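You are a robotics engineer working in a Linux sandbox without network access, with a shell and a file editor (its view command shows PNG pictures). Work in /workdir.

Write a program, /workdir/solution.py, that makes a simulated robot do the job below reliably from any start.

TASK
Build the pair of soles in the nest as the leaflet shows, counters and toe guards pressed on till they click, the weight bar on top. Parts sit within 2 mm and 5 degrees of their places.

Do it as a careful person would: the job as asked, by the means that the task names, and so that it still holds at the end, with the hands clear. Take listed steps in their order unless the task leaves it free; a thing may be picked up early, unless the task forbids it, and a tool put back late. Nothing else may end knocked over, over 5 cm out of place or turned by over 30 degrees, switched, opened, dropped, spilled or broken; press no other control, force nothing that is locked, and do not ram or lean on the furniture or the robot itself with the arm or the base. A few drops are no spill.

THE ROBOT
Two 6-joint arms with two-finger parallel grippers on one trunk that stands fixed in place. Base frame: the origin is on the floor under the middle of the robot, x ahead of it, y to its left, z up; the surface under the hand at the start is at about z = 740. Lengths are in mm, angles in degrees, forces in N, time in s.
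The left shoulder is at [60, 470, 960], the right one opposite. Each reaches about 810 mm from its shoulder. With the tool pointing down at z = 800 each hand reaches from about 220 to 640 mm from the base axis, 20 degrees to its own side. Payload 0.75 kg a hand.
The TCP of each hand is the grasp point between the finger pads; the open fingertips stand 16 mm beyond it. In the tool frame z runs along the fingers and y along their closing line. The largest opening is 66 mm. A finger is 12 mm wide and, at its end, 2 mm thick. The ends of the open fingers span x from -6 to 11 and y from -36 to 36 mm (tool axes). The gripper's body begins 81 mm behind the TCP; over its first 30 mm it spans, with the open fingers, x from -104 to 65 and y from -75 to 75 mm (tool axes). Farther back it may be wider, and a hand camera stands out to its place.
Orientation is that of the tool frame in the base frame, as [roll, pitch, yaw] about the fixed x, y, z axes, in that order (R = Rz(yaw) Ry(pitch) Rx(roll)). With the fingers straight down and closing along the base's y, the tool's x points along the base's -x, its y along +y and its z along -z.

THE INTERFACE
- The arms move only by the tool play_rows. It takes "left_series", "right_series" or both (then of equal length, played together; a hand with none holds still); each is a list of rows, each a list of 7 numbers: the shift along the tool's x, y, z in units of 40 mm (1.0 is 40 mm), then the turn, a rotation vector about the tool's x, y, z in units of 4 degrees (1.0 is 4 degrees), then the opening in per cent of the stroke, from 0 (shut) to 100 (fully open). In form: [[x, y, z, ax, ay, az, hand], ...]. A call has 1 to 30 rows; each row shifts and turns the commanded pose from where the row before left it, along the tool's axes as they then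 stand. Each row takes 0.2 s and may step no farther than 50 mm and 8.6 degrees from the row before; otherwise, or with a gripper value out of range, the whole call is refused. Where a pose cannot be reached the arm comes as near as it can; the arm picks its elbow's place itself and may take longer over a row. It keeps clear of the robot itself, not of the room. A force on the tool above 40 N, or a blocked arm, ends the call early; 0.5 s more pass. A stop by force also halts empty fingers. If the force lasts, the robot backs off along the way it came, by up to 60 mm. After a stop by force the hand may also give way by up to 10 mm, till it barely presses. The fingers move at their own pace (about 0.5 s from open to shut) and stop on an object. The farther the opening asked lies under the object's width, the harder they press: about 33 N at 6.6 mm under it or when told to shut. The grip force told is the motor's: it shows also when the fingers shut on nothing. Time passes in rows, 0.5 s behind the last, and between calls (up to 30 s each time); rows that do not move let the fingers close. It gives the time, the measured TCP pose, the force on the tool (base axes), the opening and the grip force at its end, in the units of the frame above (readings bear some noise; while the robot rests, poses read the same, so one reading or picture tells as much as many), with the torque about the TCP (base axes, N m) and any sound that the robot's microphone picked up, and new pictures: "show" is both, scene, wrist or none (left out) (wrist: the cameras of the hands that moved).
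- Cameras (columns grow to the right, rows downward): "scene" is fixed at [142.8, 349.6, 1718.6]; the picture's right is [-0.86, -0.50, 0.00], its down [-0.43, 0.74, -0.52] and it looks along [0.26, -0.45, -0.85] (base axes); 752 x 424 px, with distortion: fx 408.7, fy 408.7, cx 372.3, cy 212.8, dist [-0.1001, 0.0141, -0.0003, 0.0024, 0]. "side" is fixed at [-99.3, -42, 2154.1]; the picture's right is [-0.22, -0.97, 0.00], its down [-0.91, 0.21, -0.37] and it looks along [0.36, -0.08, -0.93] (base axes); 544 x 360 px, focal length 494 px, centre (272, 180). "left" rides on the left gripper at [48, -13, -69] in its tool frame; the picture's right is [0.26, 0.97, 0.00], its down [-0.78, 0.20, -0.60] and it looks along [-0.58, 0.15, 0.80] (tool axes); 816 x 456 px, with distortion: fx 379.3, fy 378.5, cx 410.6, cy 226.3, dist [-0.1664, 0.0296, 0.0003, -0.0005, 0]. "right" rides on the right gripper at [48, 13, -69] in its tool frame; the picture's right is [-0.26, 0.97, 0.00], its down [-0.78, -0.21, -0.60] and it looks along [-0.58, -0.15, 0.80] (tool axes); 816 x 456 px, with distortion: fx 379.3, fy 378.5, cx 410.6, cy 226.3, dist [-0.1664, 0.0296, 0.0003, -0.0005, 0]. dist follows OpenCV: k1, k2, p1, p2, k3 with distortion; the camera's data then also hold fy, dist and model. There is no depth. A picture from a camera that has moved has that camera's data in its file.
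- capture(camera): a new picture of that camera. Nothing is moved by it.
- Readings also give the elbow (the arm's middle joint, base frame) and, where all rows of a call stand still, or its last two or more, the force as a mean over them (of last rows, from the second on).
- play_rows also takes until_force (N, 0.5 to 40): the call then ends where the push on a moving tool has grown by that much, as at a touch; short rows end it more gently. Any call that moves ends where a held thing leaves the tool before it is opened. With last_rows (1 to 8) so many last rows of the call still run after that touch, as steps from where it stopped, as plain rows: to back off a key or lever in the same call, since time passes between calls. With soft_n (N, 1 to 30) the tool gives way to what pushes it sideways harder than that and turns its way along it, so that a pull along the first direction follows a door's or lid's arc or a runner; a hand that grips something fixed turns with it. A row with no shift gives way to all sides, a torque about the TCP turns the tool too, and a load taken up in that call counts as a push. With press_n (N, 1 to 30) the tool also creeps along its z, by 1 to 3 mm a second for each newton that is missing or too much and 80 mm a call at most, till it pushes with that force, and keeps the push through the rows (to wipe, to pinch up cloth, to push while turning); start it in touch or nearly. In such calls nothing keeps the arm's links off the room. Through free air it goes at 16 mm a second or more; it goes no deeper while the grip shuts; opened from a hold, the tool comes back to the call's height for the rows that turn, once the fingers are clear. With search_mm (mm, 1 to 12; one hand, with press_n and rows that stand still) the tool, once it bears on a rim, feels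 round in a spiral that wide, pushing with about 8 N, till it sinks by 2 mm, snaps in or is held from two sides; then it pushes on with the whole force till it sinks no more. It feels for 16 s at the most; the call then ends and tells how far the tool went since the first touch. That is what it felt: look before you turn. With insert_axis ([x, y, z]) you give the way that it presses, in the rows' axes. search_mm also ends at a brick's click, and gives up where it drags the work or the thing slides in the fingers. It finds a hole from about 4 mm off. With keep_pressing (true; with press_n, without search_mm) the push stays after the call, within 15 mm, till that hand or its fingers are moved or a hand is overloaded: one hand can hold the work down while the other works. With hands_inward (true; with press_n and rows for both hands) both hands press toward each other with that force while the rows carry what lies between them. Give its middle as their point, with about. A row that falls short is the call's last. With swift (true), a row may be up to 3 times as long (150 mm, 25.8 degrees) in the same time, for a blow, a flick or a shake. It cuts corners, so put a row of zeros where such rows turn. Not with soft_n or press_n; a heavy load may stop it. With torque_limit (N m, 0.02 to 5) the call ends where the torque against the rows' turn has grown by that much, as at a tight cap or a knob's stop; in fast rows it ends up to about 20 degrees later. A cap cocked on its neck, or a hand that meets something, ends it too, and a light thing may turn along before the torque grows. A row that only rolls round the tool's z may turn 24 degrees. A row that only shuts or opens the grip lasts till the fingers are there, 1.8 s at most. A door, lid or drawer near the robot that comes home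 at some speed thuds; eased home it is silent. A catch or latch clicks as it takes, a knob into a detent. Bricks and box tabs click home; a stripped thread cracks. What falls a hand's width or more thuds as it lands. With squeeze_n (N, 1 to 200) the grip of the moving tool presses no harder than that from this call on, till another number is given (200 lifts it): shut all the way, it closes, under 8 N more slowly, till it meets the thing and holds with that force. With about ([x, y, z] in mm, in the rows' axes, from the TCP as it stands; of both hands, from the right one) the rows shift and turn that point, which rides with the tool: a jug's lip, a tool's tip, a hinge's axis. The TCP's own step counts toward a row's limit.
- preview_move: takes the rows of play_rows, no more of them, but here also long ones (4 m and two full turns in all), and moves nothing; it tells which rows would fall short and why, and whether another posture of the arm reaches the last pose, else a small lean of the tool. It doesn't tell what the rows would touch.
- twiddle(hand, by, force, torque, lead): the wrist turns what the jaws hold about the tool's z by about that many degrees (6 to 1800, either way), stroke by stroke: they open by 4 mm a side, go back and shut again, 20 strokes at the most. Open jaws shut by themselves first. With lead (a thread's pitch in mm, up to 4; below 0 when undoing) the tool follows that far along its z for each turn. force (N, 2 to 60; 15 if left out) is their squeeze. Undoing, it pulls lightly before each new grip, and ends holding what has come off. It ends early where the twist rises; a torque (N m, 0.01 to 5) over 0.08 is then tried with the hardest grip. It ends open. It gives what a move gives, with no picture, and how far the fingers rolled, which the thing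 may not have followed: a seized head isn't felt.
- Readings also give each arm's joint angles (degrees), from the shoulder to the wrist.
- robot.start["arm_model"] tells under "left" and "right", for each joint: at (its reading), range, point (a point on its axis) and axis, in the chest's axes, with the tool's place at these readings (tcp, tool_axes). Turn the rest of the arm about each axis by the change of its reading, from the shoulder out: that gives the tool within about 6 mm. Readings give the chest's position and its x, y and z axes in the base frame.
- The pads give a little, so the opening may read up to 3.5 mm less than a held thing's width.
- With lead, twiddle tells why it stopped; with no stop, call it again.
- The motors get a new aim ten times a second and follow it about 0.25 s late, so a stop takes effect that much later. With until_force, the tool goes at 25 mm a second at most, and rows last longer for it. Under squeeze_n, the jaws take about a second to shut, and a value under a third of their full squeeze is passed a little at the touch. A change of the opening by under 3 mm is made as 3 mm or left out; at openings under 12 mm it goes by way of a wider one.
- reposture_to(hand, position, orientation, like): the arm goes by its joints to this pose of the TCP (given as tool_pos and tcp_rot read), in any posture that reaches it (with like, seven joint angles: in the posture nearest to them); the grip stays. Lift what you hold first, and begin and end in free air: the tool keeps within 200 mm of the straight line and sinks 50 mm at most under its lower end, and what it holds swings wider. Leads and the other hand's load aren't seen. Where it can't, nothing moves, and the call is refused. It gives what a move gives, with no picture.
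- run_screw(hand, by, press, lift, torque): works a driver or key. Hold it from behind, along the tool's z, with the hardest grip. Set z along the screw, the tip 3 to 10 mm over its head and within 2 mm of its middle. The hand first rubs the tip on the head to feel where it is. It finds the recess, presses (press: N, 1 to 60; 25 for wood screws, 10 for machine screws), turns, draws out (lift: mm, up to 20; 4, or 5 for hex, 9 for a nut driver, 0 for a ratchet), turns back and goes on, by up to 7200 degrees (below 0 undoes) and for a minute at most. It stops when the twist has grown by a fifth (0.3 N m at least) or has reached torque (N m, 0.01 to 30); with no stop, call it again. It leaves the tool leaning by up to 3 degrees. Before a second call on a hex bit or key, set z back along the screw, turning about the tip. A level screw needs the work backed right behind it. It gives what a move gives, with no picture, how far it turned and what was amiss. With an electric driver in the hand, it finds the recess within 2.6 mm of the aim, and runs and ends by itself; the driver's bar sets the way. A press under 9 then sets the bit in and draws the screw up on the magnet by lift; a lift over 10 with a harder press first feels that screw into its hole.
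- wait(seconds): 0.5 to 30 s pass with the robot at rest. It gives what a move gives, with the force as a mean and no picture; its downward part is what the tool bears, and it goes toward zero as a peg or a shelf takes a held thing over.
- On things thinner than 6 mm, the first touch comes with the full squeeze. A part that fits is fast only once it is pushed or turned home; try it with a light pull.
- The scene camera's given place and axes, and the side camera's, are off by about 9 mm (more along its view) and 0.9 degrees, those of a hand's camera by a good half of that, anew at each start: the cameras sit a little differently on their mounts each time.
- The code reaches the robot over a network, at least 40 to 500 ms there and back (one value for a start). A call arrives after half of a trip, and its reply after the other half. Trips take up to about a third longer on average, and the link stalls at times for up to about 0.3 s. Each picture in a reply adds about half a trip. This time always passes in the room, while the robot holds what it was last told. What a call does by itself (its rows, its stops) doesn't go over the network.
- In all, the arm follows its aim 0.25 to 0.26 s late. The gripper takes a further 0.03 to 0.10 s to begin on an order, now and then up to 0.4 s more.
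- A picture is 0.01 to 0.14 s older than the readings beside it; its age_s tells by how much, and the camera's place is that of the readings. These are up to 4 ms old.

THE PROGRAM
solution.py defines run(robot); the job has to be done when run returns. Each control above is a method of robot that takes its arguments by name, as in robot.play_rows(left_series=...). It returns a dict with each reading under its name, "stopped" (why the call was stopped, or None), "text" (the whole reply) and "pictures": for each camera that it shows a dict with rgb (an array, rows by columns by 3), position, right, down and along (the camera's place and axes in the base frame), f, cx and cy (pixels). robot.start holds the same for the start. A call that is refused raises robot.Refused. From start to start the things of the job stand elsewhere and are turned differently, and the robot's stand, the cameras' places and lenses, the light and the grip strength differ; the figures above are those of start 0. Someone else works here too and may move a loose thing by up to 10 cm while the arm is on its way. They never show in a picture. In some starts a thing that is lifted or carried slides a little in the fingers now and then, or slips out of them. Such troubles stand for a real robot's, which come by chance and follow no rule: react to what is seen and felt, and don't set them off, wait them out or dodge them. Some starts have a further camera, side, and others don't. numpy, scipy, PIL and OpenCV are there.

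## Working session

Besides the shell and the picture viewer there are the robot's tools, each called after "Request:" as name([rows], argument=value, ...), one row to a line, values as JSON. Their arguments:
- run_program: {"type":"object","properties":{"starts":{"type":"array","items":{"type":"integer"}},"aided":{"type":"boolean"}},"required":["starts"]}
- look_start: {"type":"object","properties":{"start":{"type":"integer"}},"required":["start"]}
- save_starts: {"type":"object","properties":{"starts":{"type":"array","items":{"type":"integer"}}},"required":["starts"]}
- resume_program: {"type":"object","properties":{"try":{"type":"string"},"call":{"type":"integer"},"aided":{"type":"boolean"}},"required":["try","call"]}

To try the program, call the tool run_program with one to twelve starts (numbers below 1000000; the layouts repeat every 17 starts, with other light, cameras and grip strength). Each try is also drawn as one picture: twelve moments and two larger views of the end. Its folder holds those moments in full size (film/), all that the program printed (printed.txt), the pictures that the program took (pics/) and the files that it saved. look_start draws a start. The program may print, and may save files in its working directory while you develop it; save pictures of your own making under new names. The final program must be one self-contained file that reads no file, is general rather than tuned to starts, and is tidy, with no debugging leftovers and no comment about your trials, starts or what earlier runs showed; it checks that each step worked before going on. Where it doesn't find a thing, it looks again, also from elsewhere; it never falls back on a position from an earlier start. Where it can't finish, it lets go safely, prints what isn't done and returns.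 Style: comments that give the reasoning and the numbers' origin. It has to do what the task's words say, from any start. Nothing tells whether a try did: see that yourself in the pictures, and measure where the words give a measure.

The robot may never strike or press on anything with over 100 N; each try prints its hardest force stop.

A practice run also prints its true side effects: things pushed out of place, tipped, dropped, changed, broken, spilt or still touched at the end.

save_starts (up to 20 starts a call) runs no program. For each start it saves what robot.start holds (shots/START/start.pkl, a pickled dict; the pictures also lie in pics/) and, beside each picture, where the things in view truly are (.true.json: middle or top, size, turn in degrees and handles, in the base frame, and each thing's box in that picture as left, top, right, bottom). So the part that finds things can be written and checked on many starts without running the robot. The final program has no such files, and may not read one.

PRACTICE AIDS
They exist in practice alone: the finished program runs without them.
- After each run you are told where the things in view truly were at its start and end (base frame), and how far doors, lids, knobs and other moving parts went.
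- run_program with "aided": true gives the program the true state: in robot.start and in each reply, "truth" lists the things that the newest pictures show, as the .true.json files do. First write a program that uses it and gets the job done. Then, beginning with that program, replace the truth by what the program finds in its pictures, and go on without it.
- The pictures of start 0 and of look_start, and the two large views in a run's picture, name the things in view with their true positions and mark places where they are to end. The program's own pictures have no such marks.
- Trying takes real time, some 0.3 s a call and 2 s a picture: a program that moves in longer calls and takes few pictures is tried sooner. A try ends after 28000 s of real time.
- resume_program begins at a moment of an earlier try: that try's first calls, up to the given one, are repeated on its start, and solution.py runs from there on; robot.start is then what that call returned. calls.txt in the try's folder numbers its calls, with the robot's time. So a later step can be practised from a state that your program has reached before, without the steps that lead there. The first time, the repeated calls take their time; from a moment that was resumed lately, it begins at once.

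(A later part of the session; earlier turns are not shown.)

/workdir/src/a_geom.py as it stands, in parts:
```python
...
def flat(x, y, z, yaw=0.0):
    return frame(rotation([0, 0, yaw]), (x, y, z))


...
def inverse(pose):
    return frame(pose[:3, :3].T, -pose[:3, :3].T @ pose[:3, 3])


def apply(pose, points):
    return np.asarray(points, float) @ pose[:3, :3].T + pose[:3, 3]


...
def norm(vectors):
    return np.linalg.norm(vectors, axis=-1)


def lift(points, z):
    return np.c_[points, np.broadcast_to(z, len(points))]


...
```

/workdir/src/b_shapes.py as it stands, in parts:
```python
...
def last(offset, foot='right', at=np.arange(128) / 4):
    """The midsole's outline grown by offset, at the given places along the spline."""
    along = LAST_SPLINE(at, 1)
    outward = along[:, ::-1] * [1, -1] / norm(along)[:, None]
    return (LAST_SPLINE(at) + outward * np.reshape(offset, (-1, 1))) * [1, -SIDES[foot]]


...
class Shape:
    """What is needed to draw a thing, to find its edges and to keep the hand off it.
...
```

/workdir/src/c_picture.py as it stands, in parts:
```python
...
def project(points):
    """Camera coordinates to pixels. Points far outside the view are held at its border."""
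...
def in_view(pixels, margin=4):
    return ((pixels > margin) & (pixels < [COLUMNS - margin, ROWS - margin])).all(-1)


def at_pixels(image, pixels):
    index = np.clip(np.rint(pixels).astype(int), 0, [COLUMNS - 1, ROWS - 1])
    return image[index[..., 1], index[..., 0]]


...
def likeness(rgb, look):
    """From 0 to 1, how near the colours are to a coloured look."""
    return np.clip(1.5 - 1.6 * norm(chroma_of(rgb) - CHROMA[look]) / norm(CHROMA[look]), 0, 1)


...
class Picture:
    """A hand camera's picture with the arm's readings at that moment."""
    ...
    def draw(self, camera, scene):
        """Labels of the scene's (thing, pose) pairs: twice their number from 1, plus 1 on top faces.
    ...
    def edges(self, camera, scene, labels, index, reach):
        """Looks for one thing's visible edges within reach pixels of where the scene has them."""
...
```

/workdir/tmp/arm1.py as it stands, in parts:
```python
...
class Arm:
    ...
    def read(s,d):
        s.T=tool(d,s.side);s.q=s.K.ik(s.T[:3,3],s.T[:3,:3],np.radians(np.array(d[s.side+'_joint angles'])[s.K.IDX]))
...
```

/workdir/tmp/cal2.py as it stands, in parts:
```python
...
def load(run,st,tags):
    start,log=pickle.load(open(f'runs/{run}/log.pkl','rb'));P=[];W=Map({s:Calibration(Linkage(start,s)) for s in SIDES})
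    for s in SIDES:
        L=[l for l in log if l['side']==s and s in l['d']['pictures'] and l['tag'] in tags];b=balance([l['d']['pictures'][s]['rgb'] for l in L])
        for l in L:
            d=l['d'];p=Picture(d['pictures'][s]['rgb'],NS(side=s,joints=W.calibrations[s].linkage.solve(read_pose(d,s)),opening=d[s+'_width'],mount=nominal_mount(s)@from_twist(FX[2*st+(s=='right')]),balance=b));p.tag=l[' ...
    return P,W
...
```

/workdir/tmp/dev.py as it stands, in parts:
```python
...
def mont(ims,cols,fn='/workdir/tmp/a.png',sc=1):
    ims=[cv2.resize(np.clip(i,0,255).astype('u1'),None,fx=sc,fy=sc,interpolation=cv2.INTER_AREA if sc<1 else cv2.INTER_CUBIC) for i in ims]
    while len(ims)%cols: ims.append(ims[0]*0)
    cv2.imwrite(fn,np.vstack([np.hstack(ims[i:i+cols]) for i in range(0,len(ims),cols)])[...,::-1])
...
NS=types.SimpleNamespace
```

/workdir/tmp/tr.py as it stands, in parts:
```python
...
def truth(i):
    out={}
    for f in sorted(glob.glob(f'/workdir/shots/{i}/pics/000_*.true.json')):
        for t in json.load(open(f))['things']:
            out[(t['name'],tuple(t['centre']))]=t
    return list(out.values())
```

```bash
cd /workdir; cat tmp/m.py tmp/tr.py; cat tmp/fing.py; ls start0/pics runs/002_start0/pics | head -80; cat shots/0/pics/*scene*.true.json | head -c 3000
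```

```text
import sys,cv2,numpy as np
# usage: m.py out cols scale rot files...
out,cols,sc,rot=sys.argv[1],int(sys.argv[2]),float(sys.argv[3]),int(sys.argv[4])
ims=[cv2.imread(f) for f in sys.argv[5:]]
h,w=ims[0].shape[:2]
R=[]
for f,i in zip(sys.argv[5:],ims):
    if rot: i=i[::-1,::-1]
    i=cv2.resize(i,(int(w*sc),int(h*sc)),interpolation=cv2.INTER_CUBIC if sc>1 else cv2.INTER_AREA)
    cv2.putText(i,f.split('/')[-1][:-4],(5,15),0,0.5,(0,255,255),1)
    R.append(i)
while len(R)%cols: R.append(R[0]*0)
cv2.imwrite(out,np.vstack([np.hstack(R[i:i+cols]) for i in range(0,len(R),cols)]))
import json,glob
def truth(i):
    out={}
    for f in sorted(glob.glob(f'/workdir/shots/{i}/pics/000_*.true.json')):
        for t in json.load(open(f))['things']:
            out[(t['name'],tuple(t['centre']))]=t
    return list(out.values())
exec(open('/workdir/tmp/eng.py').read())
np.set_printoptions(precision=3)
S=[pickle.load(open(f'shots/{i}/start.pkl','rb')) for i in range(17)]
NOM={}
for side in ('left','right'):
    Ms=[inv(tool(s,side))@campose(s['pictures'][side]) for s in S]
    NOM[side]=T(Rot.from_matrix([m[:3,:3] for m in Ms]).mean().as_matrix(),np.mean([m[:3,3] for m in Ms],0));print(side,NOM[side][:3].ravel())
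cams=[(i,s) for i in range(17) for s in ('left','right')]
V=[(k,S[i]['pictures'][s]['rgb'],S[i][s+'_width']) for k,(i,s) in enumerate(cams)]
st,log=pickle.load(open('runs/004_start0/log.pkl','rb'))
for l in log:
    if l['tag']=='fing' and l['d'][l['side']+'_width']>30: V.append((int(l['side']=='right'),l['d']['pictures'][l['side']]['rgb'],l['d'][l['side']+'_width']))
V=[(k,cv2.GaussianBlur(im.astype('f4').mean(2),(0,0),0.8),w) for k,im,w in V]
def model(m,w):
    a0,a1,b0,b1,c0,c1,zs=m[:7];P=[];D=[];O=[]
    for s in (-1,1):
        d=np.linspace(2,45,22);P.append(np.c_[a0+a1*d+m[7]*(d/40)**2,s*w/2+0*d,16-d]);D.append(np.tile([a1,0,-1],(22,1)));O.append(np.tile([-1,0,0],(22,1)))
        x=np.linspace(-4.5,4.5,8);P.append(np.c_[x,s*w/2+0*x,16+zs*x]);D.append(np.tile([1,0,0],(8,1)));O.append(np.tile([0,0,1],(8,1)))
        d=np.linspace(2,36,22);P.append(np.c_[b0+b1*d+m[8]*(d/40)**2,s*(w/2+c0+c1*d+m[9]*(d/40)**2),16-d]);D.append(np.tile([b1,s*c1,-1],(22,1)));O.append(np.tile([1,s,0],(22,1)))
    return np.vstack(P),np.vstack(D),np.vstack(O)
def geo(M,P,D,O):
    Mi=inv(M);uv=proj(ap(Mi,P));t=proj(ap(Mi,P+D*.01))-uv;n=np.c_[t[:,1],-t[:,0]];n/=np.linalg.norm(n,axis=1)[:,None]
    o=proj(ap(Mi,P+O*.01))-uv;return uv,n*np.sign((n*o).sum(1))[:,None]
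m=np.array([-6,-.2,6,.35,2,.3,0,0,0,0]);X=np.zeros((34,6))
import os
if os.path.exists('tmp/fing.pkl'): m,X=pickle.load(open('tmp/fing.pkl','rb'))[:2]
def coarse(k):
    im,w=V[k][1:];P,D,O=model(m,w);uv,n=geo(NOM[cams[k][1]],P,D,O);Pc=ap(inv(NOM[cams[k][1]]),P)
    g=np.stack(np.meshgrid(np.arange(-15,15.1,1),np.arange(-15,15.1,1),np.arange(-22,22.1,2)),-1).reshape(-1,3)
    u=proj(Pc[None]-g[:,None]).astype('f4');li=np.log(im+10)
    a=cv2.remap(li,*(u+6*n).astype('f4').transpose(2,0,1),1,borderMode=1);b=cv2.remap(li,*(u-6*n).astype('f4').transpose(2,0,1),1,borderMode=1)
    return np.r_[g[np.clip(a-b,-.5,.8).sum(1).argmax()],0,0,0]
for it,L in enumerate((20,12,12,8,6,4,4,3)):
    if it in(0,2):
        for k in range(34): X[k]=coarse(k)
    C=[]
    for k,im,w in V:
        uv,n=geo(NOM[cams[k][1]]@ex(X[k]),*model(m,w));t,p=prof(im,uv,n,L+2,.5)
        g=np.gradient(p,axis=1)*2;o,b=peak(t,g);ok=(b>8)&(uv[:,0]>8)&(uv[:,0]<808)&(uv[:,1]<448)&(abs(o)<L)
        C.append((uv+n*o[:,None],n,ok))
    def res(x):
        m=x[:10];X=x[10:].reshape(-1,6);r=[]
        for (k,im,w),(u,n,ok) in zip(V,C): r.append((((proj(ap(inv(NOM[cams[k][1]]@ex(X[k])),model(m,w)[0]))-u)*n).sum(1))[ok])
        return np.concatenate(r+[(X/[5,5,8,.008,.008,.008]).ravel()*.5,m[7:]*.5])
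    r=least_squares(res,np.r_[m,X.ravel()],loss='soft_l1',f_scale=.5,x_scale='jac',max_nfev=6);m=r.x[:10];X=r.x[10:].reshape(-1,6)
    print(L,m,np.median(abs(r.fun)),np.mean([c[2].mean() for c in C]))
print('mean',X.mean(0)*[1,1,1,57,57,57],'std',X.std(0)*[1,1,1,57,57,57]);print(X[:2]*[1,1,1,57,57,57])
pickle.dump((m,X,NOM),open('tmp/fing.pkl','wb'))
R=np.array([np.where(ok,((proj(ap(inv(NOM[cams[k][1]]@ex(X[k])),model(m,w)[0]))-u)*n).sum(1),np.nan) for (k,im,w),(u,n,ok) in zip(V,C)])
np.set_printoptions(precision=1);print(np.nanmedian(R,0));print(np.nanmedian(abs(R),1))
runs/002_start0/pics:
000_left.json
000_left.png
000_right.json
000_right.png
000_scene.json
000_scene.png
000_side.json
000_side.png
002_right.json
002_right.png
003_right.json
003_right.png
005_right.json
005_right.png
006_right.json
006_right.png
007_right.json
007_right.png
008_right.json
008_right.png
010_right.json
010_right.png
011_right.json
011_right.png
012_right.json
012_right.png
040_right.json
040_right.png

start0/pics:
000_left.json
000_left.png
000_right.json
000_right.png
000_scene.json
000_scene.png
000_side.json
000_side.png
{"time_s": 0.0, "things": [{"name": "left outsole", "centre": [332.0, 20.0, 745.0], "size": [78.0, 201.0, 10.0], "yaw": -86.0, "tilt": 0, "foot_top_z": [740.0, 750.0], "box": [338, 259, 414, 307]}, {"name": "left midsole", "centre": [360.0, 123.0, 747.0], "size": [68.0, 191.0, 14.0], "yaw": -88.0, "tilt": 0, "foot_top_z": [740.0, 754.0], "box": [308, 287, 351, 328]}, {"name": "heel cushion", "centre": [560.0, 45.0, 744.0], "size": [30.0, 30.0, 8.0], "yaw": -98.0, "tilt": 0, "foot_top_z": [740.0, 748.0], "box": [288, 244, 299, 256]}, {"name": "ball pad", "centre": [313.0, 287.0, 744.0], "size": [21.0, 36.0, 8.0], "yaw": -50.0, "tilt": 0, "foot_top_z": [740.0, 748.0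], "box": [314, 379, 328, 390]}, {"name": "side pad", "centre": [523.0, 235.0, 744.0], "size": [21.0, 21.0, 8.0], "yaw": -115.0, "tilt": 0, "foot_top_z": [740.0, 748.0], "box": [256, 313, 266, 323]}, {"name": "shank", "centre": [449.0, -81.0, 754.0], "size": [14.0, 52.0, 4.0], "yaw": -1.0, "tilt": 0, "foot_top_z": [752.0, 756.0]}, {"name": "left insole", "centre": [343.0, 213.0, 752.0], "size": [68.0, 191.0, 4.0], "yaw": -90.0, "tilt": 0, "foot_top_z": [750.0, 754.0], "box": [292, 321, 365, 371]}, {"name": "right outsole", "centre": [354.0, -416.0, 745.0], "size": [78.0, 201.0, 10.0], "yaw": -93.0, "tilt": 0, "foot_top_z": [740.0, 750.0], "box": [410, 141, 473, 179]}, {"name": "right midsole", "centre": [322.0, -526.0, 747.0], "size": [68.0, 191.0, 14.0], "yaw": -87.0, "tilt": 0, "foot_top_z": [740.0, 754.0], "box": [435, 123, 496, 155]}, {"name": "heel cushion", "centre": [527.0, -377.0, 744.0], "size": [30.0, 30.0, 8.0], "yaw": -45.0, "tilt": 0, "foot_top_z": [740.0, 748.0], "box": [379, 141, 389, 151]}, {"name": "ball pad", "centre": [467.0, -517.0, 744.0], "size": [21.0, 36.0, 8.0], "yaw": -107.0, "tilt": 0, "foot_top_z": [740.0, 748.0]}, {"name": "side pad", "centre": [568.0, -501.0, 744.0], "size": [21.0, 21.0, 8.0], "yaw": -72.0, "tilt": 0, "foot_top_z": [740.0, 748.0], "box": [388, 113, 394, 119]}, {"name": "shank", "centre": [465.0, -517.0, 750.0], "size": [14.0, 52.0, 4.0], "yaw": 91.0, "tilt": 0, "foot_top_z": [748.0, 752.0], "box": [414, 118, 431, 127]}, {"name": "right insole", "centre": [343.0, -623.0, 752.0], "size": [68.0, 191.0, 4.0], "yaw": -90.0, "tilt": 0, "foot_top_z": [750.0, 754.0], "box": [442, 101, 500, 129]}, {"name": "weight bar", "centre": [520.0, -205.0, 746.0], "size": [250.0, 22.0, 12.0], "yaw": -90.0, "tilt": 0, "foot_top_z": [740.0, 752.0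], "box": [328, 154, 381, 222]}, {"name": "left heel counter", "centre": [639.0, 33.0, 757.0], "size": [59.0, 62.0, 34.0], "yaw": 40.0, "tilt": 0, "foot_top_z": [740.0, 774.0], "box": [259, 217, 284, 245]}]}
```

View /workdir/start0/pics/000_scene.png

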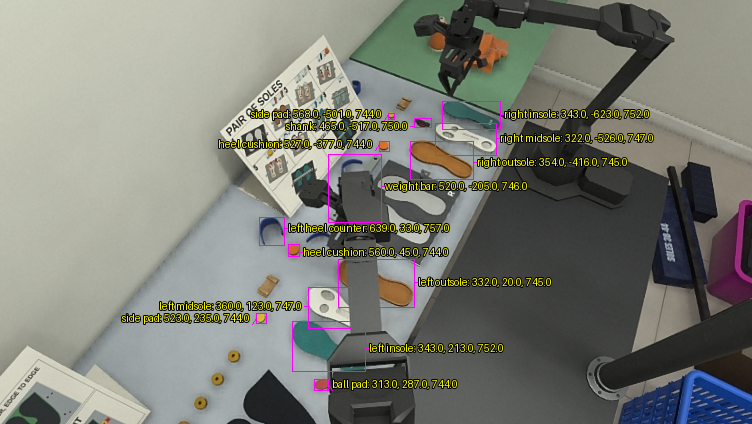

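```bash
cd /workdir; cat > tmp/b1.py <<'E'
UPTO='e';exec(open('/workdir/tmp/dev.py').read())
for st in (12,6,7):
    L=pickle.load(open(f'tmp/cal{st}.pkl','rb'))
    print(st,[(i,l['tag'],l['side'][0],l['cam'][:3,3].round().tolist()) for i,l in enumerate(L) if l['tag']=='blue'])
    print([(t['name'],t['centre'],t['size'],t['yaw'],t['foot_top_z']) for t in truth(st) if 'counter' in t['name'] or 'guard' in t['name']])
L=pickle.load(open('tmp/cal12.pkl','rb'))
mont([l['rgb'] for l in L if l['tag']=='blue'][:12],3,sc=.62)
for i in range(17):
    print(i,[(t['name'],t['centre'],t['size'],t['yaw'],t['foot_top_z']) for t in truth(i) if 'counter' in t['name'] or 'guard' in t['name']])
E
python tmp/b1.py; ls runs/004_start0 runs/004_start0/pics | head -120 | tr '\n' ' '
```

```text
12 [(11, 'blue', 'l', [548.0, 299.0, 913.0]), (12, 'blue', 'l', [482.0, 297.0, 907.0]), (13, 'blue', 'l', [448.0, 248.0, 906.0]), (14, 'blue', 'l', [465.0, 194.0, 906.0]), (15, 'blue', 'l', [532.0, 170.0, 904.0]), (16, 'blue', 'l', [575.0, 195.0, 909.0]), (17, 'blue', 'l', [530.0, 188.0, 909.0]), (18, 'blue', 'l', [471.0, 159.0, 888.0]), (19, 'blue', 'l', [457.0, 114.0, 886.0]), (20, 'blue', 'l', [542.0, 70.0, 913.0]), (21, 'blue', 'l', [564.0, 115.0, 897.0]), (22, 'blue', 'l', [517.0, 111.0, 896.0]), (23, 'blue', 'l', [452.0, 90.0, 869.0]), (24, 'blue', 'l', [457.0, 30.0, 890.0]), (25, 'blue', 'l', [511.0, -7.0, 910.0]), (35, 'blue', 'r', [559.0, -156.0, 912.0]), (36, 'blue', 'r', [472.0, -190.0, 905.0]), (37, 'blue', 'r', [477.0, -231.0, 919.0]), (38, 'blue', 'r', [506.0, -282.0, 909.0]), (39, 'blue', 'r', [574.0, -287.0, 916.0])]
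[('left heel counter', [519.0, 247.0, 757.0], [59.0, 62.0, 34.0], -157.0, [740.0, 774.0])]
6 [(11, 'blue', 'l', [543.0, 258.0, 918.0]), (12, 'blue', 'l', [477.0, 262.0, 913.0]), (13, 'blue', 'l', [414.0, 233.0, 904.0]), (14, 'blue', 'l', [424.0, 175.0, 911.0]), (15, 'blue', 'l', [513.0, 129.0, 916.0]), (27, 'blue', 'r', [591.0, -244.0, 903.0]), (28, 'blue', 'r', [514.0, -260.0, 894.0]), (29, 'blue', 'r', [508.0, -343.0, 895.0]), (30, 'blue', 'r', [588.0, -350.0, 908.0]), (31, 'blue', 'r', [523.0, -61.0, 913.0]), (32, 'blue', 'r', [418.0, -126.0, 881.0]), (33, 'blue', 'r', [442.0, -148.0, 895.0]), (34, 'blue', 'r', [493.0, -169.0, 900.0]), (35, 'blue', 'r', [547.0, -164.0, 903.0])]
[('left heel counter', [507.0, 203.0, 757.0], [59.0, 62.0, 34.0], 140.0, [740.0, 774.0])]
7 [(9, 'blue', 'l', [592.0, 273.0, 918.0]), (10, 'blue', 'l', [521.0, 268.0, 916.0]), (11, 'blue', 'l', [464.0, 228.0, 910.0]), (12, 'blue', 'l', [512.0, 155.0, 929.0]), (13, 'blue', 'l', [582.0, 138.0, 926.0]), (14, 'blue', 'l', [657.0, 327.0, 909.0]), (15, 'blue', 'l', [569.0, 253.0, 884.0]), (16, 'blue', 'l', [594.0, 199.0, 916.0]), (17, 'blue', 'l', [661.0, 191.0, 933.0]), (29, 'blue', 'r', [571.0, -110.0, 934.0]), (30, 'blue', 'r', [468.0, -166.0, 887.0]), (31, 'blue', 'r', [475.0, -209.0, 895.0]), (32, 'blue', 'r', [565.0, -228.0, 925.0]), (33, 'blue', 'r', [593.0, -246.0, 906.0]), (34, 'blue', 'r', [507.0, -222.0, 930.0]), (35, 'blue', 'r', [441.0, -239.0, 924.0]), (36, 'blue', 'r', [421.0, -298.0, 923.0]), (37, 'blue', 'r', [448.0, -347.0, 921.0]), (38, 'blue', 'r', [520.0, -355.0, 922.0])]
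[('left heel counter', [562.0, 203.0, 757.0], [59.0, 62.0, 34.0], 168.0, [740.0, 774.0])]
0 [('left heel counter', [639.0, 33.0, 757.0], [59.0, 62.0, 34.0], 40.0, [740.0, 774.0])]
1 [('left heel counter', [499.0, 370.0, 757.0], [59.0, 62.0, 34.0], 121.0, [740.0, 774.0])]
2 [('left heel counter', [732.0, 164.0, 757.0], [59.0, 62.0, 34.0], -174.0, [740.0, 774.0])]
3 [('left heel counter', [654.0, 245.0, 757.0], [59.0, 62.0, 34.0], -55.0, [740.0, 774.0])]
4 [('left heel counter', [486.0, 275.0, 757.0], [59.0, 62.0, 34.0], 146.0, [740.0, 774.0])]
5 [('left heel counter', [530.0, 81.0, 757.0], [59.0, 62.0, 34.0], 1.0, [740.0, 774.0])]
6 [('left heel counter', [507.0, 203.0, 757.0], [59.0, 62.0, 34.0], 140.0, [740.0, 774.0])]
7 [('left heel counter', [562.0, 203.0, 757.0], [59.0, 62.0, 34.0], 168.0, [740.0, 774.0])]
8 [('left heel counter', [580.0, 247.0, 757.0], [59.0, 62.0, 34.0], 140.0, [740.0, 774.0])]
9 [('left heel counter', [476.0, 72.0, 757.0], [59.0, 62.0, 34.0], -135.0, [740.0, 774.0])]
10 [('left heel counter', [598.0, 176.0, 757.0], [59.0, 62.0, 34.0], 116.0, [740.0, 774.0])]
11 [('left heel counter', [514.0, 197.0, 757.0], [59.0, 62.0, 34.0], -82.0, [740.0, 774.0])]
12 [('left heel counter', [519.0, 247.0, 757.0], [59.0, 62.0, 34.0], -157.0, [740.0, 774.0])]
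13 [('left heel counter', [430.0, 373.0, 757.0], [59.0, 62.0, 34.0], 169.0, [740.0, 774.0])]
14 [('left heel counter', [482.0, 70.0, 757.0], [59.0, 62.0, 34.0], 22.0, [740.0, 774.0])]
15 [('left heel counter', [533.0, 167.0, 757.0], [59.0, 62.0, 34.0], -172.0, [740.0, 774.0])]
16 [('left heel counter', [660.0, 304.0, 757.0], [59.0, 62.0, 34.0], -141.0, [740.0, 774.0])]
runs/004_start0: calls.txt film film.png log.pkl out.txt pics printed.txt solution.py  runs/004_start0/pics: 000_left.json 000_left.png 000_right.json 000_right.png 000_scene.json 000_scene.png 000_side.json 000_side.png 001_left.json 001_left.png 002_left.json 002_left.png 003_left.json 003_left.png 005_left.json 005_left.png 006_left.json 006_left.png 007_left.json 007_left.png 008_left.json 008_left.png 010_left.json 010_left.png 011_left.json 011_left.png 012_left.json 012_left.png 013_left.json 013_left.png 015_left.json 015_left.png 016_left.json 016_left.png 017_left.json 017_left.png 018_left.json 018_left.png 020_left.json 020_left.png 021_left.json 021_left.png 022_left.json 022_left.png 025_right.json 025_right.png 026_right.json 026_right.png 027_right.json 027_right.png 029_right.json 029_right.png 030_right.json 030_right.png 031_right.json 031_right.png 032_right.json 032_right.png 034_right.json 034_right.png 035_right.json 035_right.png 036_right.json 036_right.png 038_right.json 038_right.png 039_right.json 039_right.png 041_right.json 041_right.png 042_right.json 042_right.png 044_right.json 044_right.png 045_right.json 045_right.png 046_right.json 046_right.png 048_right.json 048_right.png 049_right.json 049_right.png 051_right.json 051_right.png 052_right.json 052_right.png 054_right.json 054_right.png 055_right.json 055_right.png 056_right.json 056_right.png 058_right.json 058_right.png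 059_right.json 059_right.png 061_right.json 061_right.png 062_right.json 062_right.png 064_right.json 064_right.png 065_right.json 065_right.png 067_right.json 067_right.png 069_right.json 069_right.png 071_right.json 
```

View /workdir/tmp/a.png

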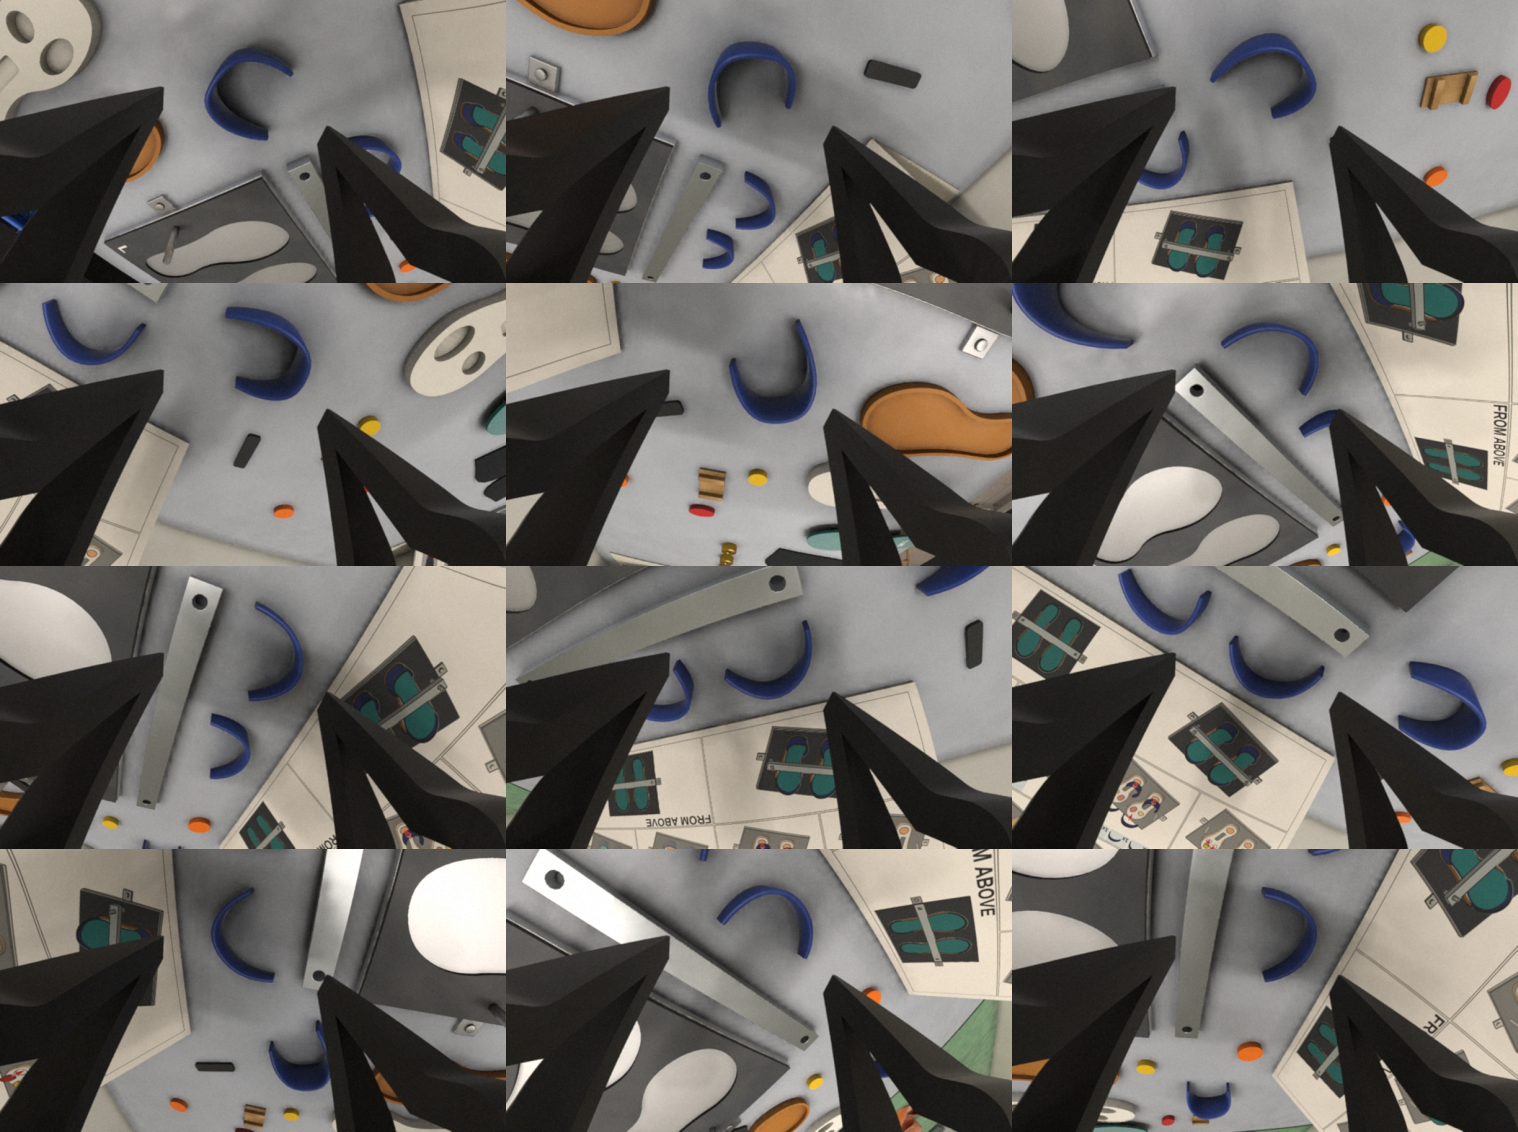

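```bash
cd /workdir; cat > tmp/b1.py <<'E'
UPTO='e';exec(open('/workdir/tmp/dev.py').read())
L=pickle.load(open('tmp/cal12.pkl','rb'));R=[]
for P,ids in (((519,247,757),(11,12,13,14,15,19)),((563,134,750),(16,17,18,19,20,15))):
  for i in ids:
    l=L[i];u=project(apply(inverse(l['cam']),P));im=cv2.getRectSubPix(l['rgb'],(200,200),tuple(u)).astype('f4')
    R.append((im/255)**.55*280)
mont(R,4,sc=1.9)
E
python tmp/b1.py
```

```text
(no output)
```

View /workdir/tmp/a.png

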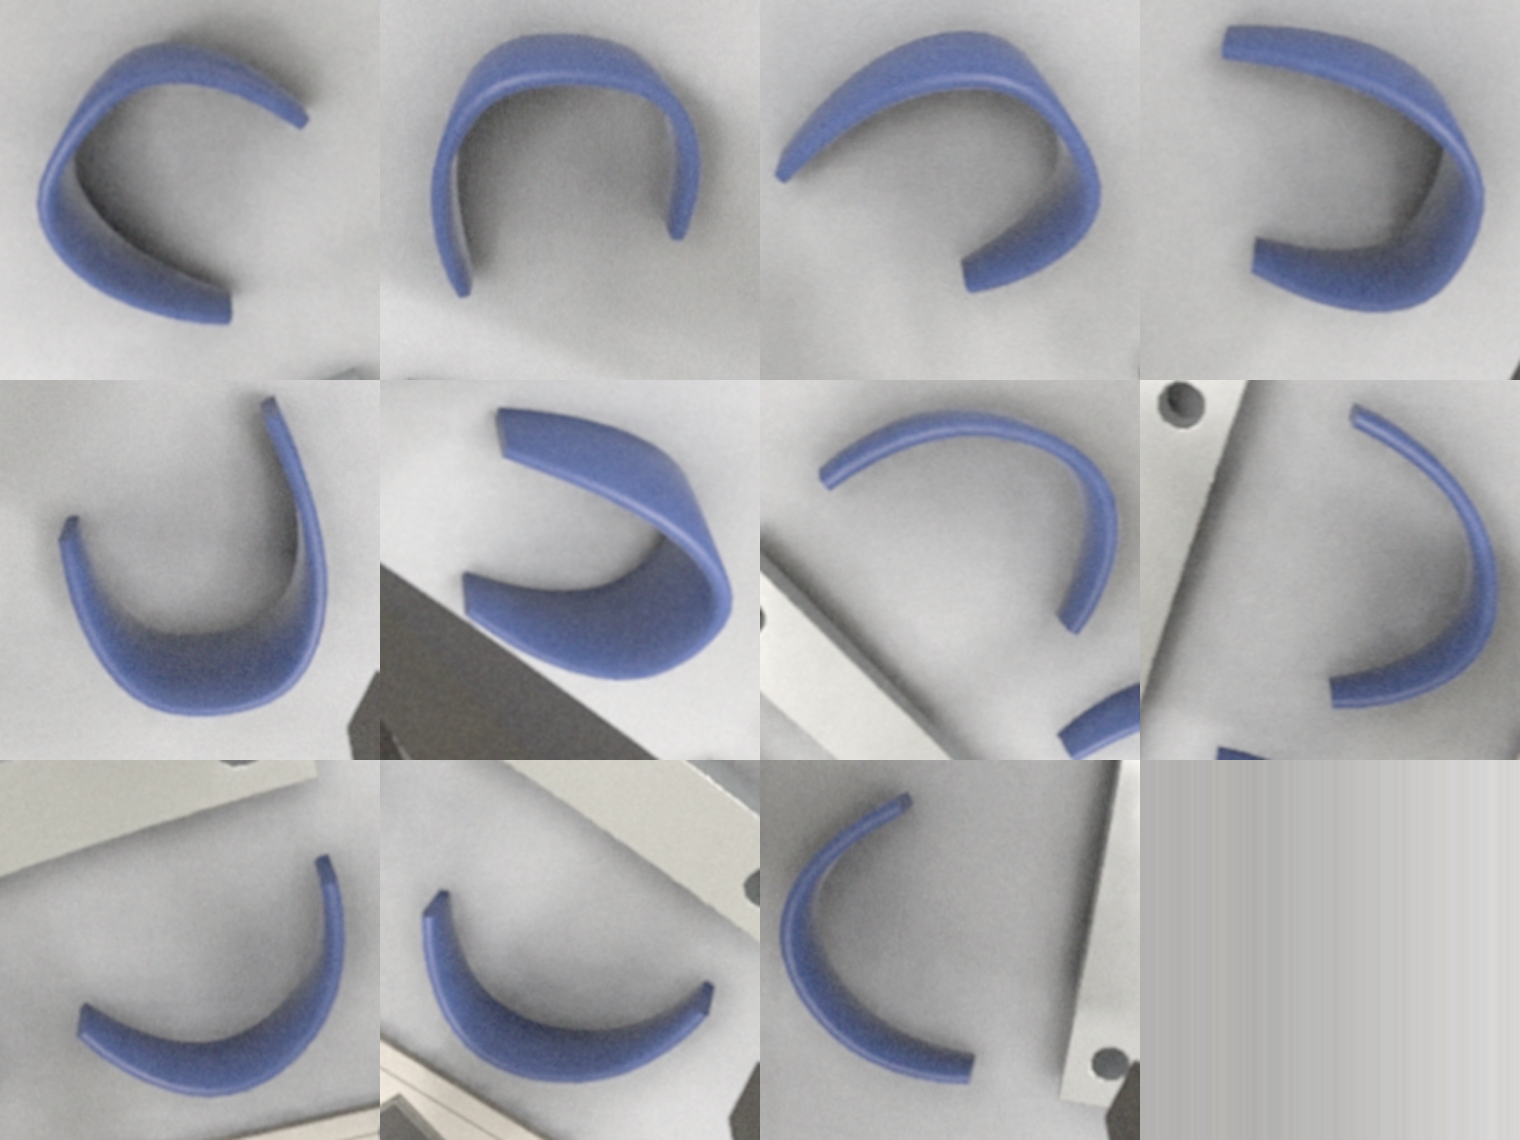

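```bash
cd /workdir; cat > tmp/wall.py <<'E'
UPTO='e';exec(open('/workdir/tmp/dev.py').read())
from scipy.optimize import least_squares
from scipy.spatial import cKDTree
CEN={'c':-70,'t':80}
def wall(p,kind,foot,edge_only=False):
    s0,s1=p[:2];H=p[2:9];oi,oo,li,lo,qi,qo=p[9:15];n=41
    u=np.linspace(0,1,n);at=s0+(s1-s0)*u;h=CubicSpline(np.linspace(0,1,7),H)(u)
    def pts(at,z,side,h):
        f=z/H.max();a=oi-li*f-qi*f*f;b=oo-lo*f-qo*f*f
        return lift(last(a+(b-a)*side,foot,at)-[CEN[kind],0],z)
    sec=[(0*h,0),(.5*h,0),(h-1,0),(h-.25,.22),(h,.5),(h-.25,.78),(h-1,1),(.5*h,1),(0*h,1)]
    rib=np.stack([pts(at,z,s,h) for z,s in sec],1)
    ends=[np.stack([pts(np.full(6,at[k]),np.linspace(1.5,h[k]-2,6),s,h) for s in (0,1)],1) for k in (0,-1)]
    if edge_only: return np.concatenate([r[:,np.arange(9)%r.shape[1]] for r in [rib]+ends]).reshape(-1,3)
    sl=[]
    for z in np.linspace(0,h.max()-.4,int(h.max()/1.2)):
        a=at[h>=z]
        if len(a): sl.append((z,[np.vstack([pts(a,np.full(len(a),z),0,h),pts(a,np.full(len(a),z),1,h)[::-1]])[:,:2]],False))
    return Shape('blue',sl,[rib]+ends)
if __name__=='__main__':
  par={'c':np.array([-4.5,4.,14,24,31,34,31,24,14,.7,4,1,1,0,0]),'t':np.array([13,19.2,10,15,19,20,19,15,10,.7,4,1,1,0,0])}
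  INST=[(12,'c',519,247),(12,'c',542,-220),(12,'t',563,134),(12,'t',563,38),(6,'c',507,203),(6,'c',575,-300),(6,'t',520,-125),(7,'c',562,203),(7,'t',690,230),(7,'c',590,-160),(7,'t',490,-285)]
  PIC={}
  for st in (12,6,7):
    PIC[st]=[]
    for l in pickle.load(open(f'tmp/cal{st}.pkl','rb')):
        if l['tag']=='blue':
            p=Picture(l['rgb'],NS(side=l['side'],joints=l['joints'],opening=66,mount=l['mount'],balance=l['balance']));p.cam=l['cam'];p.like=likeness(p.image,'blue');PIC[st].append(p)
  I=[]
  for st,kind,x,y in INST:
    ps=[p for p in PIC[st] if in_view(project(apply(inverse(p.cam),[x,y,750])),50) and norm(p.cam[:3,3]-[x,y,750])<230]
    res=[]
    for k in 'ct':
      for foot in SIDES:
        C=wall(par[k],k,foot,True)[::7]
        def sc(v): return np.mean([np.mean(at_pixels(p.like,project(apply(inverse(p.cam)@flat(v[0],v[1],740,v[2]),C)))) for p in ps[:6]])
        G=np.stack(np.meshgrid(np.arange(-30,31,3),np.arange(-30,31,3)),-1).reshape(-1,2)+[x,y];best=(0,)
        for a in np.arange(0,360,6)*DEG:
            Q=apply(flat(0,0,740,a),C)[None]+lift(G,0)[:,None];s=sum(at_pixels(p.like,project(apply(inverse(p.cam),Q))).mean(1) for p in ps[:5])/len(ps[:5])
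            if s.max()>best[0]: best=(s.max(),k,foot,np.r_[G[s.argmax()],a])
        res.append(best)
    print(st,kind,len(ps),[(round(float(r[0]),2),r[1],r[2][0],r[3]) for r in res])
    I.append((st,res))
  pickle.dump(I,open('tmp/wall0.pkl','wb'))
E
time python tmp/wall.py
```

```text
12 c 6 [(0.72, 'c', 'l', array([516.  , 247.  ,   5.24])), (0.68, 'c', 'r', array([516.  , 247.  ,   5.55])), (0.75, 't', 'l', array([507.  , 247.  ,   2.93])), (0.76, 't', 'r', array([513.  , 256.  ,   2.41]))]
12 c 5 [(0.71, 'c', 'l', array([ 557.  , -217.  ,    1.47])), (0.74, 'c', 'r', array([ 560.  , -217.  ,    1.88])), (0.8, 't', 'l', array([ 557. , -223. ,    4.4])), (0.83, 't', 'r', array([ 554.  , -223.  ,    4.29]))]
12 t 9 [(0.43, 'c', 'l', array([569.  , 137.  ,   0.63])), (0.42, 'c', 'r', array([572.  , 137.  ,   1.15])), (0.79, 't', 'l', array([581.  , 140.  ,   0.31])), (0.77, 't', 'r', array([584. , 134. ,   0.1]))]
12 t 8 [(0.37, 'c', 'l', array([569.  ,  41.  ,   0.73])), (0.35, 'c', 'r', array([569.  ,  41.  ,   4.82])), (0.69, 't', 'l', array([581.  ,  44.  ,   0.42])), (0.7, 't', 'r', array([581.  ,  41.  ,   0.31]))]
6 c 5 [(0.76, 'c', 'l', array([507.  , 206.  ,   4.08])), (0.69, 'c', 'r', array([507.  , 206.  ,   4.19])), (0.82, 't', 'l', array([504.  , 215.  ,   1.68])), (0.79, 't', 'r', array([513.  , 215.  ,   1.36]))]
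6 c 4 [(0.18, 'c', 'l', array([ 587.  , -330.  ,    0.42])), (0.18, 'c', 'r', array([ 584.  , -324.  ,    0.52])), (0.23, 't', 'l', array([ 575.  , -288.  ,    5.97])), (0.24, 't', 'r', array([ 572.  , -294.  ,    5.76]))]
6 t 5 [(0.13, 'c', 'l', array([532.  , -95.  ,   2.51])), (0.15, 'c', 'r', array([535.  , -95.  ,   0.63])), (0.19, 't', 'l', array([538.  , -95.  ,   3.35])), (0.18, 't', 'r', array([538.  , -95.  ,   6.07]))]
7 c 7 [(0.76, 'c', 'l', array([562.  , 206.  ,   4.61])), (0.69, 'c', 'r', array([559.  , 206.  ,   4.82])), (0.81, 't', 'l', array([553. , 212. ,   2.2])), (0.79, 't', 'r', array([559.  , 215.  ,   1.99]))]
7 t 5 [(0.4, 'c', 'l', array([702.  , 233.  ,   0.21])), (0.42, 'c', 'r', array([699.  , 227.  ,   5.45])), (0.77, 't', 'l', array([711.  , 227.  ,   5.97])), (0.76, 't', 'r', array([711.  , 224.  ,   5.86]))]
7 c 5 [(0.42, 'c', 'l', array([ 584.  , -160.  ,    5.45])), (0.43, 'c', 'r', array([ 584.  , -160.  ,    5.97])), (0.81, 't', 'l', array([ 596. , -154. ,    0.1])), (0.83, 't', 'r', array([ 596.  , -160.  ,    6.18]))]
7 t 6 [(0.64, 'c', 'l', array([ 490.  , -294.  ,    2.83])), (0.74, 'c', 'r', array([ 490.  , -291.  ,    3.14])), (0.77, 't', 'l', array([ 499.  , -285.  ,    0.63])), (0.78, 't', 'r', array([ 502.  , -291.  ,    0.42]))]
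real	0m14.900s
user	0m14.585s
sys	0m0.457s
```

```bash
cd /workdir; cat > tmp/wall2.py <<'E'
exec(open('/workdir/tmp/wall.py').read().split("if __name__")[0])
par={'c':np.array([-4.5,4.,14,24,31,34,31,24,14,.7,4,1,1,0,0]),'t':np.array([13,19.2,10,15,19,20,19,15,10,.7,4,1,1,0,0])}
PIC={}
for st in (12,6,7):
    PIC[st]=[]
    for l in pickle.load(open(f'tmp/cal{st}.pkl','rb')):
        if l['tag']=='blue':
            p=Picture(l['rgb'],NS(side=l['side'],joints=l['joints'],opening=66,mount=l['mount'],balance=l['balance']));p.cam=l['cam'];PIC[st].append(p)
I=[(12,'c','left',[516,247,5.24]),(12,'c','right',[560,-217,1.88]),(6,'c','left',[507,206,4.08]),(7,'c','left',[562,206,4.61]),(7,'c','right',[490,-291,3.14]),
 (12,'t','left',[581,140,.31]),(12,'t','right',[581,41,.31]),(7,'t','left',[711,227,5.97]),(7,'t','right',[596,-160,6.18])]
for kind in 'ct':
    J=[i for i in I if i[1]==kind];X=np.array([i[3] for i in J],float);p=par[kind]
    V=[(j,q) for j,i in enumerate(J) for q in PIC[i[0]] if in_view(project(apply(inverse(q.cam),[*i[3][:2],750])),50) and norm(q.cam[:3,3]-[*i[3][:2],750])<230]
    Wb=np.zeros((len(V),2))
    for L in (16,14,12,10,8,6,4,3,3):
        S={f:wall(p,kind,f) for f in SIDES};C=[]
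        for v,(j,q) in enumerate(V):
            sh=S[J[j][2]];sc=[(NS(shape=sh),flat(*(X[j,:2]+Wb[v]),740,X[j,2]))];e=q.edges(q.cam,sc,q.draw(q.cam,sc),0,L)
            C.append((cKDTree(sh.edge.reshape(-1,3)).query(e.points)[1] if len(e.points) else np.zeros(0,int),e))
        def res(x,split=False):
            pp=x[:15];XX=x[15:15+X.size].reshape(-1,3);WW=x[15+X.size:].reshape(-1,2);E={f:wall(pp,kind,f,True) for f in SIDES}
            r=[((project(apply(inverse(q.cam)@flat(*(XX[j,:2]+WW[v]),740,XX[j,2]),E[J[j][2]][ix]))-e.pixels)*e.normals).sum(1) for v,((j,q),(ix,e)) in enumerate(zip(V,C))]
            if split: return r
            return np.concatenate(r+[WW.ravel()*5,(pp[9:]-par[kind][9:])*.5,[(pp[5]-(34 if kind=='c' else 20))*3]])
        r=least_squares(res,np.r_[p,X.ravel(),Wb.ravel()],loss='soft_l1',f_scale=L/8,max_nfev=5,x_scale='jac');x=r.x;p=x[:15];X=x[15:15+X.size].reshape(-1,3);Wb=x[15+X.size:].reshape(-1,2)
        print(L,p,np.median(abs(r.fun)))
    rr=res(x,True);print([round(float(np.median(abs(np.concatenate([a for a,(j,q) in zip(rr,V) if j==k])))),2) for k in range(len(J))],X)
    par[kind]=p;E=wall(p,kind,'left',True);print('bbox',np.ptp(E,axis=0),E.min(0),E.max(0))
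    ims=[]
    for v,(j,q) in list(enumerate(V))[::len(V)//6][:6]:
        seen=inverse(q.cam)@flat(*(X[j,:2]+Wb[v]),740,X[j,2]);u=project(apply(seen,[0,0,12])).round();im=cv2.resize(((cv2.getRectSubPix(q.rgb,(201,201),tuple(u))/255)**.55*255).astype('u1'),None,fx=2,fy=2)
        for a in project(apply(seen,wall(p,kind,J[j][2],True)[C[v][0]])): cv2.circle(im,tuple(np.rint((a-u+100.5)*2-.5).astype(int)),1,(255,0,0),-1)
        ims.append(im)
    par[kind+'i']=ims
mont(par['ci']+par['ti'],4,sc=.95);pickle.dump((par['c'],par['t']),open('tmp/wall.pkl','wb'))
E
time python tmp/wall2.py
```

```text
16 [-4.88  3.84 17.98 24.26 30.59 33.68 31.82 24.8  14.49  2.78  4.57  1.21  0.18  0.6  -0.07] 0.6502059644287029
14 [-5.04  3.84 16.27 24.1  29.9  33.29 31.54 25.   15.29  2.71  4.49  1.74  0.07  0.41  0.01] 0.3587671326321289
12 [-5.05  3.8  15.5  23.83 30.23 33.95 31.95 24.94 15.4   3.09  4.34  5.43 -0.84 -3.37  0.85] 0.3196113321804792
10 [-5.04  3.8  15.61 23.86 30.38 34.13 32.06 25.07 15.5   3.34  4.27  6.65 -1.04 -4.37  0.98] 0.31407921724139365
8 [-5.04  3.79 15.61 23.87 30.34 34.14 32.09 25.08 15.45  3.38  4.28  6.75 -0.9  -4.49  0.8 ] 0.30581300864013555
6 [-5.04  3.79 15.65 23.89 30.36 34.12 32.08 25.07 15.54  3.35  4.28  6.57 -0.86 -4.32  0.74] 0.29561816813697506
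4 [-5.03  3.79 15.57 23.9  30.33 34.13 32.08 25.05 15.51  3.13  4.33  5.91 -0.67 -3.9   0.52] 0.2825720677681853
3 [-5.03  3.78 15.51 23.85 30.3  34.11 32.03 24.96 15.39  2.79  4.37  4.89 -0.61 -3.23  0.47] 0.2609222782684836
3 [-5.02  3.78 15.34 23.78 30.23 34.06 31.98 24.87 15.25  2.59  4.43  4.38 -0.46 -2.98  0.34] 0.24726581934480443
[0.27, 0.21, 0.24, 0.25, 0.29] [[ 518.42  247.53    5.12]
 [ 559.32 -213.4     1.89]
 [ 507.26  203.98    4.01]
 [ 561.81  203.55    4.5 ]
 [ 487.55 -290.74    3.23]]
bbox [61.69 58.57 34.16] [-30.19 -29.59   0.  ] [31.51 28.98 34.16]
16 [12.83 19.34 20.86 22.2  19.78 20.61 19.19 17.29 15.93  0.99  4.29  0.93  0.35 -0.09 -0.55] 1.3333630115769537
14 [12.73 19.36 12.89 19.21 19.67 20.42 19.35 17.14 14.26  1.24  4.2   0.86  0.55 -0.16 -0.27] 0.747823734974689
12 [12.38 19.41 12.   17.84 20.   20.52 20.04 17.4  13.68  1.97  4.34  1.09  0.52  0.12 -0.11] 0.514873708915979
10 [12.26 19.41 13.08 17.71 19.88 20.54 20.08 17.41 13.64  2.    4.36  1.13  0.52  0.16 -0.1 ] 0.5097530026636851
8 [12.27 19.41 13.38 17.56 19.71 20.59 20.11 17.43 13.58  2.05  4.37  1.2   0.51  0.22 -0.07] 0.45178253446267075
6 [12.27 19.41 13.38 17.56 19.71 20.59 20.11 17.43 13.58  2.05  4.37  1.2   0.51  0.22 -0.07] 0.4367258438811772
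4 [12.27 19.41 13.38 17.56 19.71 20.59 20.11 17.43 13.58  2.05  4.37  1.2   0.51  0.22 -0.07] 0.42393117632553273
3 [12.27 19.41 13.38 17.56 19.71 20.59 20.11 17.43 13.58  2.05  4.37  1.2   0.51  0.22 -0.07] 0.4126563766785677
3 [12.27 19.41 13.38 17.56 19.71 20.59 20.11 17.43 13.58  2.05  4.37  1.2   0.51  0.22 -0.07] 0.4126563766785677
[0.43, 0.33, 0.5, 0.45] [[ 581.56  139.37    0.29]
 [ 581.51   40.48    0.33]
 [ 711.74  227.8     6.01]
 [ 594.81 -159.52    6.26]]
bbox [38.6  73.55 20.63] [-18.7  -36.69   0.  ] [19.9  36.86 20.63]
real	0m16.358s
user	0m21.724s
sys	0m0.248s
```

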